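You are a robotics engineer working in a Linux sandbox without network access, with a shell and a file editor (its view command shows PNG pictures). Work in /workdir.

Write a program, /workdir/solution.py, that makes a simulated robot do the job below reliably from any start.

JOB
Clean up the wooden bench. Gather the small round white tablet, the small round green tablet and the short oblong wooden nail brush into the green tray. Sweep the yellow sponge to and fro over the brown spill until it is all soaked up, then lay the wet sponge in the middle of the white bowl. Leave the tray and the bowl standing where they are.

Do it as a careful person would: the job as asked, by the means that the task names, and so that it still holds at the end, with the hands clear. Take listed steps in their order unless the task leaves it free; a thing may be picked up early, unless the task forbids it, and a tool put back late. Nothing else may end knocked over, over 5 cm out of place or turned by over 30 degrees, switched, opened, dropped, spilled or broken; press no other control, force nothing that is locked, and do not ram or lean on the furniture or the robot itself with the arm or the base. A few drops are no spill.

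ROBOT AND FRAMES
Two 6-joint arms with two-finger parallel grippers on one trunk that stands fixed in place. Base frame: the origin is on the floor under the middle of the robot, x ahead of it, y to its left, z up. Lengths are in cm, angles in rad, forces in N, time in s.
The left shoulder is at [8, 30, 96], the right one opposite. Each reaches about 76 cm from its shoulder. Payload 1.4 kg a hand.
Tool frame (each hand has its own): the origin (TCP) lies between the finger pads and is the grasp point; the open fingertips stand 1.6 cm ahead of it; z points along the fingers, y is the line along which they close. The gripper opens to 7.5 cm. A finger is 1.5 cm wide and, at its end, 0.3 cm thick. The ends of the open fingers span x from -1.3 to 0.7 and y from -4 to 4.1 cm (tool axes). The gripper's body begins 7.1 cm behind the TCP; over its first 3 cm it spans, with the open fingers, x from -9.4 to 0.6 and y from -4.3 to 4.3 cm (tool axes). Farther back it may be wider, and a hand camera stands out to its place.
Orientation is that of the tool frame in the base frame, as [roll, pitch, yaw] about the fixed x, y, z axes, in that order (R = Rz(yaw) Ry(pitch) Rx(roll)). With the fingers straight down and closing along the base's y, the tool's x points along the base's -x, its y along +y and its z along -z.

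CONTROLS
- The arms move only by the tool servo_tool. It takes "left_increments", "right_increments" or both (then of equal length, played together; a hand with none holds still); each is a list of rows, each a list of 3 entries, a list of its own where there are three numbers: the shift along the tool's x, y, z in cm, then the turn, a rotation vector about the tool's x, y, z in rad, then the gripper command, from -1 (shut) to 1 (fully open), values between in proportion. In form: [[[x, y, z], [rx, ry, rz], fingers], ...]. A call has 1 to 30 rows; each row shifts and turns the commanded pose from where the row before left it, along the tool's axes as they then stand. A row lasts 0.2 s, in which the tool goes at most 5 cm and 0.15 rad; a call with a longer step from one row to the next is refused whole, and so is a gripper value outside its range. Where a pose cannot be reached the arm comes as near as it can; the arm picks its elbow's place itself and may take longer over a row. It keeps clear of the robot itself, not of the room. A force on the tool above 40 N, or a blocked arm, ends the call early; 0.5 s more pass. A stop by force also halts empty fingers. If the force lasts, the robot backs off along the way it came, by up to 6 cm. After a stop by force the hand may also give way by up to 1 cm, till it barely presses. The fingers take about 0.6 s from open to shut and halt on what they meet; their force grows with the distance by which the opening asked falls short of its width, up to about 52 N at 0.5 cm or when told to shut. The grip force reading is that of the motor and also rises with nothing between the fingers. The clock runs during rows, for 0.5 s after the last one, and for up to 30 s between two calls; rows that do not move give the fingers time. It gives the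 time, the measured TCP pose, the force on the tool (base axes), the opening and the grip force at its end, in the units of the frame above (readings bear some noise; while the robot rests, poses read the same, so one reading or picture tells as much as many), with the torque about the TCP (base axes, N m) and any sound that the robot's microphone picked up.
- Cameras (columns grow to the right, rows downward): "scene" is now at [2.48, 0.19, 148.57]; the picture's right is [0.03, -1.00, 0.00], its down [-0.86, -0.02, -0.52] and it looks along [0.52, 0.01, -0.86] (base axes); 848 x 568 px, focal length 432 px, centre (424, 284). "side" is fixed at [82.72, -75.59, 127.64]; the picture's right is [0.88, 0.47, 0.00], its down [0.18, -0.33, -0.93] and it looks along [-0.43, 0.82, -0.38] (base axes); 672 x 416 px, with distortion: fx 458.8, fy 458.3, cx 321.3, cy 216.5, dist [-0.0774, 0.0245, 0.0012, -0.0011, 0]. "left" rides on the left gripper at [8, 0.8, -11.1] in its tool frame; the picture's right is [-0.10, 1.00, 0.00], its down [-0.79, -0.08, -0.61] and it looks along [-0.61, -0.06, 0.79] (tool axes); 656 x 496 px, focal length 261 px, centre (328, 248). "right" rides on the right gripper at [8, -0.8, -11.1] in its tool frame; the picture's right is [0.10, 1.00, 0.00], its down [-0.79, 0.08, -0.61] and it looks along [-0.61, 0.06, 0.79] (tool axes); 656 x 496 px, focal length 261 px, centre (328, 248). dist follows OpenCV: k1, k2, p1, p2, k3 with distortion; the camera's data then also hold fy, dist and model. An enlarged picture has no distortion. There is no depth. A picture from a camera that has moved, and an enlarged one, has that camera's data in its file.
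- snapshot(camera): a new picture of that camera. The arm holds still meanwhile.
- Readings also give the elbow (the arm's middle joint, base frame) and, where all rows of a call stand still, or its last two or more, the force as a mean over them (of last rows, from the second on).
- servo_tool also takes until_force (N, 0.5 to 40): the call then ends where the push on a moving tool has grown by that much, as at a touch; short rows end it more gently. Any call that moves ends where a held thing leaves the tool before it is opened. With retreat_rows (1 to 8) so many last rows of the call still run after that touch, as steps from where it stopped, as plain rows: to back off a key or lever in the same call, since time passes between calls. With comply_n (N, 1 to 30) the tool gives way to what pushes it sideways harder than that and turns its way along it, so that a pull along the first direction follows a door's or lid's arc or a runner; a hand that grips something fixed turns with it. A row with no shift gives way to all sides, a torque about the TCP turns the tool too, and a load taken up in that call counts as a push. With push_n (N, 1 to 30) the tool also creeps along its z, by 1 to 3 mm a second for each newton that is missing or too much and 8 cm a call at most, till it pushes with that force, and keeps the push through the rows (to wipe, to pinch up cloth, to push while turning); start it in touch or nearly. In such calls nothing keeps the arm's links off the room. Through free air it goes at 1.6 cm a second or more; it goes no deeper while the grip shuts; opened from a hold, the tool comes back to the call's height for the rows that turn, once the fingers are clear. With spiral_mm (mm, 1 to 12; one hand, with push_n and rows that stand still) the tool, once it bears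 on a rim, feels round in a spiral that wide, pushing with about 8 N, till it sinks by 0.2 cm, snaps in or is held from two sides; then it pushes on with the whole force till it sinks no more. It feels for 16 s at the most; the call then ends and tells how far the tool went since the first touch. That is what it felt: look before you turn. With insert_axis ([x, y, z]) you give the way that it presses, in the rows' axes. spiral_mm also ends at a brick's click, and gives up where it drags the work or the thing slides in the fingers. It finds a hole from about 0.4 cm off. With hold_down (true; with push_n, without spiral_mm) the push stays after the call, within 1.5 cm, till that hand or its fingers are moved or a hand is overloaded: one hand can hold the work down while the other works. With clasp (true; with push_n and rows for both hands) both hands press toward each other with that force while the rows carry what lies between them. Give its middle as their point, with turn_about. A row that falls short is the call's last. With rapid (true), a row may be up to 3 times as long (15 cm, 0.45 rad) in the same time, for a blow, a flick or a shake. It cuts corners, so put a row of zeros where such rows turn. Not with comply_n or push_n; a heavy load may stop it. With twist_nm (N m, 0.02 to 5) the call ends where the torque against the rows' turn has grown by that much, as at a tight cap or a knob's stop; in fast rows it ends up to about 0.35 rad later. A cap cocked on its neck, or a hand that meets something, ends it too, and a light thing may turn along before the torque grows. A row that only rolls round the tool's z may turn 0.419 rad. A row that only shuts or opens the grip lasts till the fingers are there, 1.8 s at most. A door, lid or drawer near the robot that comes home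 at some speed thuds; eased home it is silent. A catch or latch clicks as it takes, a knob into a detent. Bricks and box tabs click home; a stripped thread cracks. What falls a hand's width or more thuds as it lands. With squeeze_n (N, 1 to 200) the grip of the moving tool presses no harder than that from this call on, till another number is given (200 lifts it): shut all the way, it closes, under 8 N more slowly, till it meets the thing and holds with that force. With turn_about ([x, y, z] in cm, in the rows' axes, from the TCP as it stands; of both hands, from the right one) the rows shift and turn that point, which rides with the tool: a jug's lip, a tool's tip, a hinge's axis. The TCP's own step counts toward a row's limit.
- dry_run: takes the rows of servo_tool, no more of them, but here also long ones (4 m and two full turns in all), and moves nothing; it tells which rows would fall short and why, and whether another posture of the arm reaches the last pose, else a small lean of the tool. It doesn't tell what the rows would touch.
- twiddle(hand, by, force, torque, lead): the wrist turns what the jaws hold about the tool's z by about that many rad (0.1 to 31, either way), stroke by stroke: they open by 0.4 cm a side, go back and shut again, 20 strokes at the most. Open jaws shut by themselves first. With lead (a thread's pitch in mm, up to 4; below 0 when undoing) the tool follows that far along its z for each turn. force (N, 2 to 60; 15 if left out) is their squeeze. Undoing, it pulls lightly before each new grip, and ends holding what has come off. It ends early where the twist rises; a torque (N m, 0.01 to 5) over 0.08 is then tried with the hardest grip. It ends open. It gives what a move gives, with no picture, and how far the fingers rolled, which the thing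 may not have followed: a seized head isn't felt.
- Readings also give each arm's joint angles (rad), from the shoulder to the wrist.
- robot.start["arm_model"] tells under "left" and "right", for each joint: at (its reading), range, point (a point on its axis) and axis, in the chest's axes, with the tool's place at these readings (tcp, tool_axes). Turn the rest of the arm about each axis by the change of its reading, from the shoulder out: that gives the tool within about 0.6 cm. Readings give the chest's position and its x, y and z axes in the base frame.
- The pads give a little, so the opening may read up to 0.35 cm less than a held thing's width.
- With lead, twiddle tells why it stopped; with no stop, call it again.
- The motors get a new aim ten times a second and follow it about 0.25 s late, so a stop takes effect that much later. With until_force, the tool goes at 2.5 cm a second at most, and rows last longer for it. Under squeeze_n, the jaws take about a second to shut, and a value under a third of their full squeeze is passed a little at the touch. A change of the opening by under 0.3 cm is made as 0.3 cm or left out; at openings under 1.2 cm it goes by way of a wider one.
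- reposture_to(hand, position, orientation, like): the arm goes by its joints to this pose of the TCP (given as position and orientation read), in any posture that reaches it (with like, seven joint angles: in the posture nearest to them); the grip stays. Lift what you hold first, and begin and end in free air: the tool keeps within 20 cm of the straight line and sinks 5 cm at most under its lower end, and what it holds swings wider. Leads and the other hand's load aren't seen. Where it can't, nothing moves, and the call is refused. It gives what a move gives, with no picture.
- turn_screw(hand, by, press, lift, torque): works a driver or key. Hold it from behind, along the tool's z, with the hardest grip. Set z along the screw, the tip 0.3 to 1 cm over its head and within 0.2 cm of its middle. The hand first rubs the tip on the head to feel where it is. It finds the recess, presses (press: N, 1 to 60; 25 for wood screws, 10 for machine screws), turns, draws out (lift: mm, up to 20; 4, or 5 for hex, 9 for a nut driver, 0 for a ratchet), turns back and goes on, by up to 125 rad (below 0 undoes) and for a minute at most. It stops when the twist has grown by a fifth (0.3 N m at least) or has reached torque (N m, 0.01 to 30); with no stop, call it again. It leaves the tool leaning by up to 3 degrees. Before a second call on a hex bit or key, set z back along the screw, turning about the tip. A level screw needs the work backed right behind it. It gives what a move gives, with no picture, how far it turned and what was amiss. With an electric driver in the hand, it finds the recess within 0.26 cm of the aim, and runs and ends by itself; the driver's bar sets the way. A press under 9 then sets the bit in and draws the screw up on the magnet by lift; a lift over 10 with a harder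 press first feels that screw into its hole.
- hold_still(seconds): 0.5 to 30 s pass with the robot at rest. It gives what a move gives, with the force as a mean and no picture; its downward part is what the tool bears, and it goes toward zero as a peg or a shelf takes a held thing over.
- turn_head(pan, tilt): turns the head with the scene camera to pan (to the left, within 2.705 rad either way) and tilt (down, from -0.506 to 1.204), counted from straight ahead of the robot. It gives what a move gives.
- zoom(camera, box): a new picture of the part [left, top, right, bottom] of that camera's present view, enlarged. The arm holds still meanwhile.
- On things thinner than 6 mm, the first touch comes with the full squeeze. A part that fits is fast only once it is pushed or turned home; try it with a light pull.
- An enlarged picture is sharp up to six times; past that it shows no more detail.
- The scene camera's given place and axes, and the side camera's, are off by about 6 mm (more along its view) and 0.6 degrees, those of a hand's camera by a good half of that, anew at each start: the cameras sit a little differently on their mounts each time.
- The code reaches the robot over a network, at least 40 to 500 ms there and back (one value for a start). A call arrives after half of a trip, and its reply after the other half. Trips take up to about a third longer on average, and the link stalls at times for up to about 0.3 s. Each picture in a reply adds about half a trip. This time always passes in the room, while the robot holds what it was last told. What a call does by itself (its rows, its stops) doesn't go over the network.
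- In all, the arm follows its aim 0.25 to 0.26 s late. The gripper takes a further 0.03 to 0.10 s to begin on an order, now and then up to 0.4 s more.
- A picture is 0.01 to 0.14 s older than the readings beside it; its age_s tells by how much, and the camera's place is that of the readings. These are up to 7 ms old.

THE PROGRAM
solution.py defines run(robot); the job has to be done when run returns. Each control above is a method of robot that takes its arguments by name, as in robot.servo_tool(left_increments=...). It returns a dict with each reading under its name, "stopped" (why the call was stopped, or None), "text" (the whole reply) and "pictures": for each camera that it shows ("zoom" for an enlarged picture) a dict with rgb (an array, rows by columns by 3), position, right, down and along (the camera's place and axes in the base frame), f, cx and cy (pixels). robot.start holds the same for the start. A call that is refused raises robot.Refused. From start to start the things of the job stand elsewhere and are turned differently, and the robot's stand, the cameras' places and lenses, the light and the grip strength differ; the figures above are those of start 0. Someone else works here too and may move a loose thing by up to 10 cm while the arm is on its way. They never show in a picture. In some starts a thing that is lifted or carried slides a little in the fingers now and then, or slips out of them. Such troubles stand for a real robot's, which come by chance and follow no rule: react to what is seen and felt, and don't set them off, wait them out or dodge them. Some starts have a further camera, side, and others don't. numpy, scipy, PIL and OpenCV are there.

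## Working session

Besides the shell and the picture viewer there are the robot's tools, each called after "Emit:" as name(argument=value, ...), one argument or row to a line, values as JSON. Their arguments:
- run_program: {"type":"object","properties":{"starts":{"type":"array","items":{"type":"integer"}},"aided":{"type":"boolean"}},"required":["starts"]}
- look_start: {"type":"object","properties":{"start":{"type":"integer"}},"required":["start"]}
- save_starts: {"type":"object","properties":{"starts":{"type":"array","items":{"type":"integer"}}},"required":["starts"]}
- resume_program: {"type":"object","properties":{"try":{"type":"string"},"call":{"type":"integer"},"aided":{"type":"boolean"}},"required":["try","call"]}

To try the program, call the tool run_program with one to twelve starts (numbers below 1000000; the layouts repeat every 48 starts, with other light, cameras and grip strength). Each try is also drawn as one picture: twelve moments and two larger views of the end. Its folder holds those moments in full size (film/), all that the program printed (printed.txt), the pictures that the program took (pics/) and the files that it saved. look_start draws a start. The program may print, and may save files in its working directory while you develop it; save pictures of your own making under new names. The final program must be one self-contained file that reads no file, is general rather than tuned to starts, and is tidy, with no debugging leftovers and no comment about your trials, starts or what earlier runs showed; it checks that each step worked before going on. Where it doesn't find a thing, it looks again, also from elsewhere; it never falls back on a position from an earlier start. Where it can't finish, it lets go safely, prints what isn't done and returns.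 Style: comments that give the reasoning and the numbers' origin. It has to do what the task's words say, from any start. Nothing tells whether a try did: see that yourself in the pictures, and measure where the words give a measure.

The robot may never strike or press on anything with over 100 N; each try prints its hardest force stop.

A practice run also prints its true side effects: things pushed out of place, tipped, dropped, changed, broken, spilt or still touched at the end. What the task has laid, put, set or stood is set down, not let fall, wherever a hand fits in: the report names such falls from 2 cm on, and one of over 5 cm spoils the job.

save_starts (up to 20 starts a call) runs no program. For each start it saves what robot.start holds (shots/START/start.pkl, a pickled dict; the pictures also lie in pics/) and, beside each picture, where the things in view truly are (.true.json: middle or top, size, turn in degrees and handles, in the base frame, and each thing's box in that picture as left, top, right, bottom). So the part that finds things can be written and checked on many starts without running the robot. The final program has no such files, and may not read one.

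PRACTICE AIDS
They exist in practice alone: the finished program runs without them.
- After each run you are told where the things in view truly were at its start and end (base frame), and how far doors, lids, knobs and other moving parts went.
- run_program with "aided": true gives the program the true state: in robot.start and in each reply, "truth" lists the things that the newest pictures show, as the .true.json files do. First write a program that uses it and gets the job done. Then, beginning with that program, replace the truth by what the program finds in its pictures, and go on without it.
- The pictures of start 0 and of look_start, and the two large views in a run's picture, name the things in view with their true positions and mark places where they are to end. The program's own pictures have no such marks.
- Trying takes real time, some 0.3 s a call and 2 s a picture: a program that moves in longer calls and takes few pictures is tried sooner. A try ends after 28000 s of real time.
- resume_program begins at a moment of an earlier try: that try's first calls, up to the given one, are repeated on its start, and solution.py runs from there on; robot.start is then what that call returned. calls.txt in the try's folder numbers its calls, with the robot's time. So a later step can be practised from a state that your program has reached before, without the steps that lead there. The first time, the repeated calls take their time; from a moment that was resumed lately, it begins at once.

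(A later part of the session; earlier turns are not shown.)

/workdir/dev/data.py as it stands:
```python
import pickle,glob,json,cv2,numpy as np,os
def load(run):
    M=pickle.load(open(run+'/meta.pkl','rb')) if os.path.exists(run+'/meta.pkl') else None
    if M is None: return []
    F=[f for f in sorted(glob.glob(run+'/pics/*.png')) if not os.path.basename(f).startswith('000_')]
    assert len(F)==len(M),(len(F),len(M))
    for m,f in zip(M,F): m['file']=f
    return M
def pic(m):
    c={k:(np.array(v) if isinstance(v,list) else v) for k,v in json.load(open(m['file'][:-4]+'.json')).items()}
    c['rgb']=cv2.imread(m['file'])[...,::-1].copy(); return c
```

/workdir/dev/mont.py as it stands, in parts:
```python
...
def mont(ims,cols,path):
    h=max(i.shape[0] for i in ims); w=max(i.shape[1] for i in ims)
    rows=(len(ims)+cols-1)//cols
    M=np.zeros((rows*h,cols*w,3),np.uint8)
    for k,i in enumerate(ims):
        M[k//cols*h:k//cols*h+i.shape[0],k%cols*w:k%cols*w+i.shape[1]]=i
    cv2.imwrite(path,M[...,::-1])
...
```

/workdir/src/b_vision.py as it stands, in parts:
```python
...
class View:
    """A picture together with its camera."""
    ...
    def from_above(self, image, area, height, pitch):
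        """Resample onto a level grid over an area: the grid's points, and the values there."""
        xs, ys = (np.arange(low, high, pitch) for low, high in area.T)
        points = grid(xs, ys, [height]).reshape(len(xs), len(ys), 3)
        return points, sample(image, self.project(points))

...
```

View /workdir/dev/a.png

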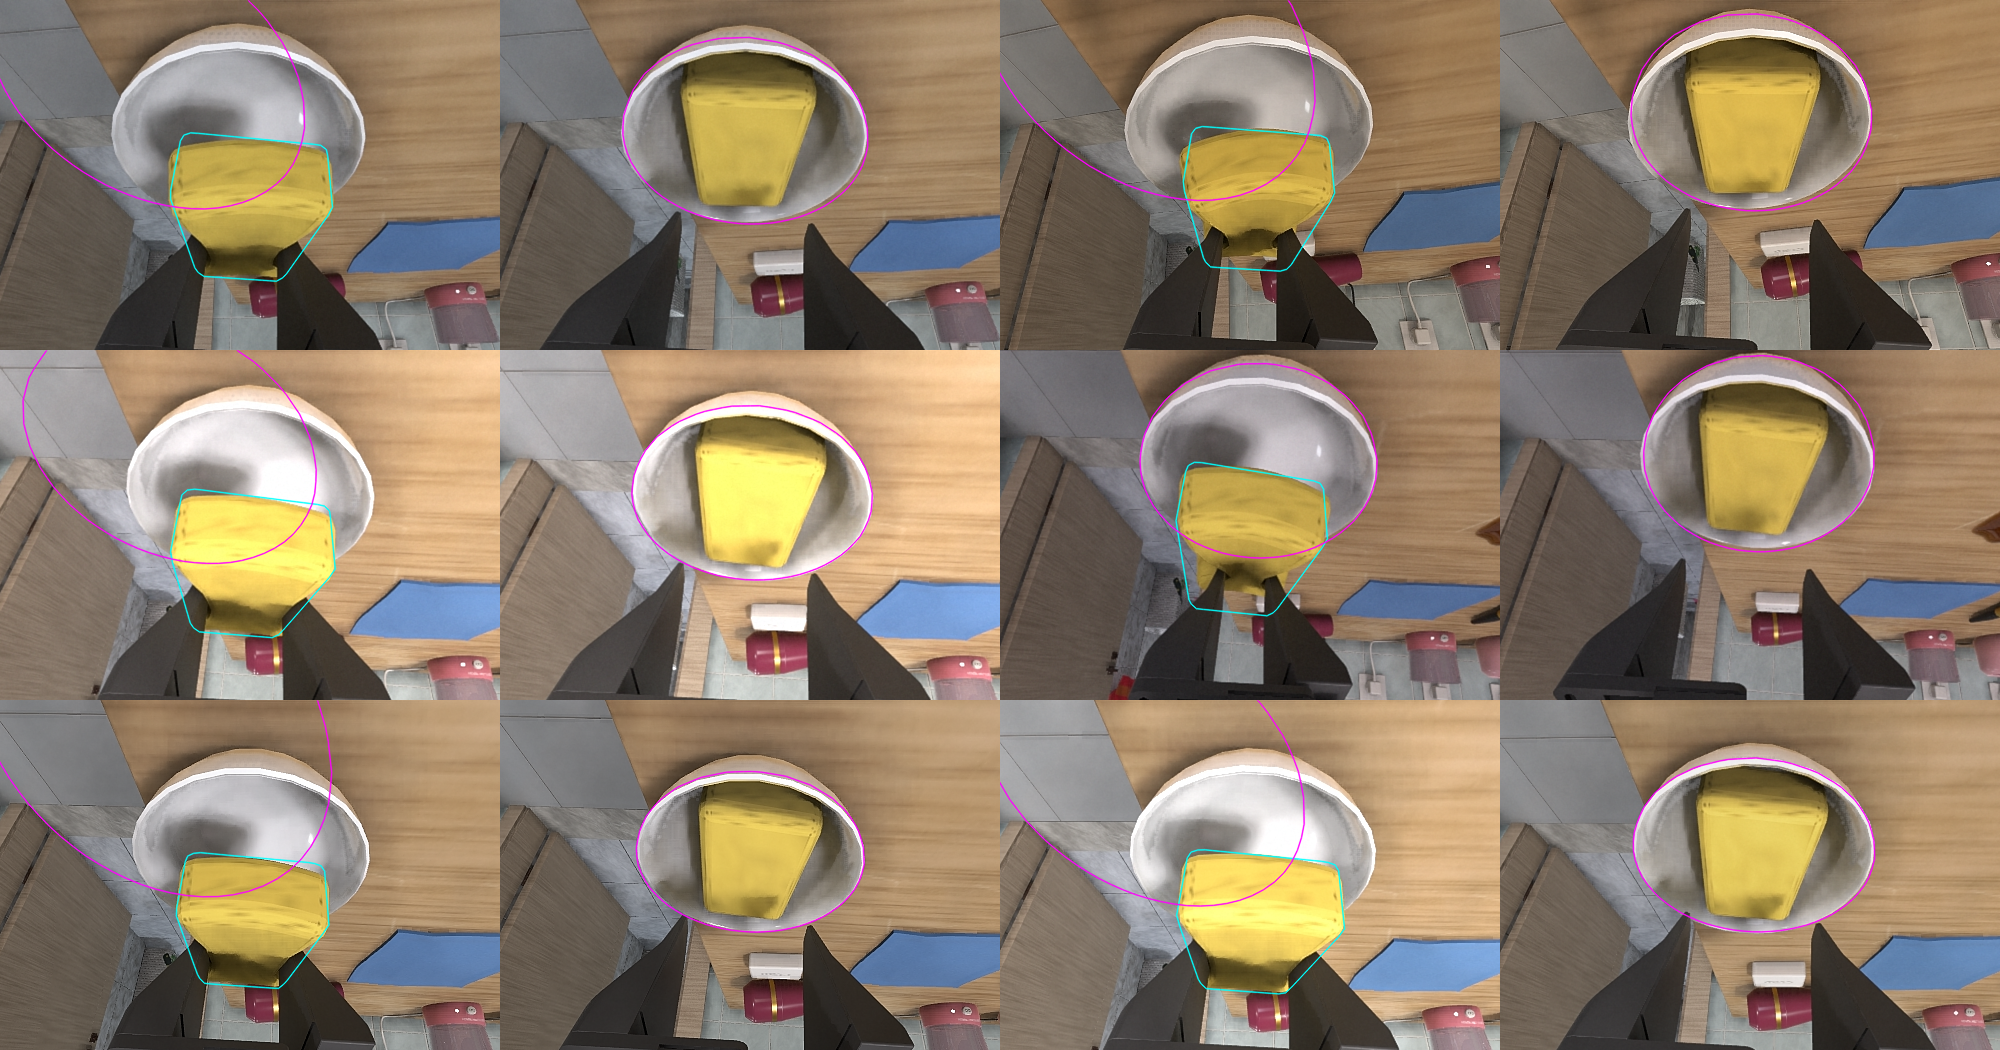

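```bash
cd /workdir && ls runs/003_start0/pics | grep png | tr '\n' ' '; cat > dev/v6.py <<'EOF'
from v1 import *
ims=[]
for f in sorted(glob.glob('runs/003_start0/pics/*.png')):
    if 'zoom' in f or 'scene' in f:
        p=pic(dict(file=f)); v=View(p); area=np.array([[43.,-18],[61,2]])
        P,r=v.from_above(v.red,area,86,.06); _,l=v.from_above(v.light,area,86,.06)
        rgb=np.dstack([v.from_above(p['rgb'][...,i],area,86,.06)[1] for i in range(3)])
        if np.isnan(r).mean()>.5: continue
        g=lambda a:np.repeat(np.uint8(np.clip(np.nan_to_num(a),0,255))[::-1,::-1,None],3,2)
        im=np.vstack([np.uint8(np.nan_to_num(rgb))[::-1,::-1],g(60+600*r),g(160+150*l)]).copy(); cv2.putText(im,os.path.basename(f),(3,15),0,.5,(0,255,255))
        ims.append(im)
mont(ims[-6:],6,'dev/a.png')
EOF
python dev/v6.py
```

```text
000_left.png 000_right.png 000_scene.png 000_side.png 020_left.png 039_left.png 046_left.png 048_left.png 050_left.png 053_left.png 055_left.png 059_left.png 068_left.png 071_left.png 076_right.png 079_right.png 081_right.png 084_right.png 086_right.png 093_zoom.png 095_zoom.png 097_zoom.png 100_zoom.png 102_zoom.png 104_zoom.png 105_right.png 
```

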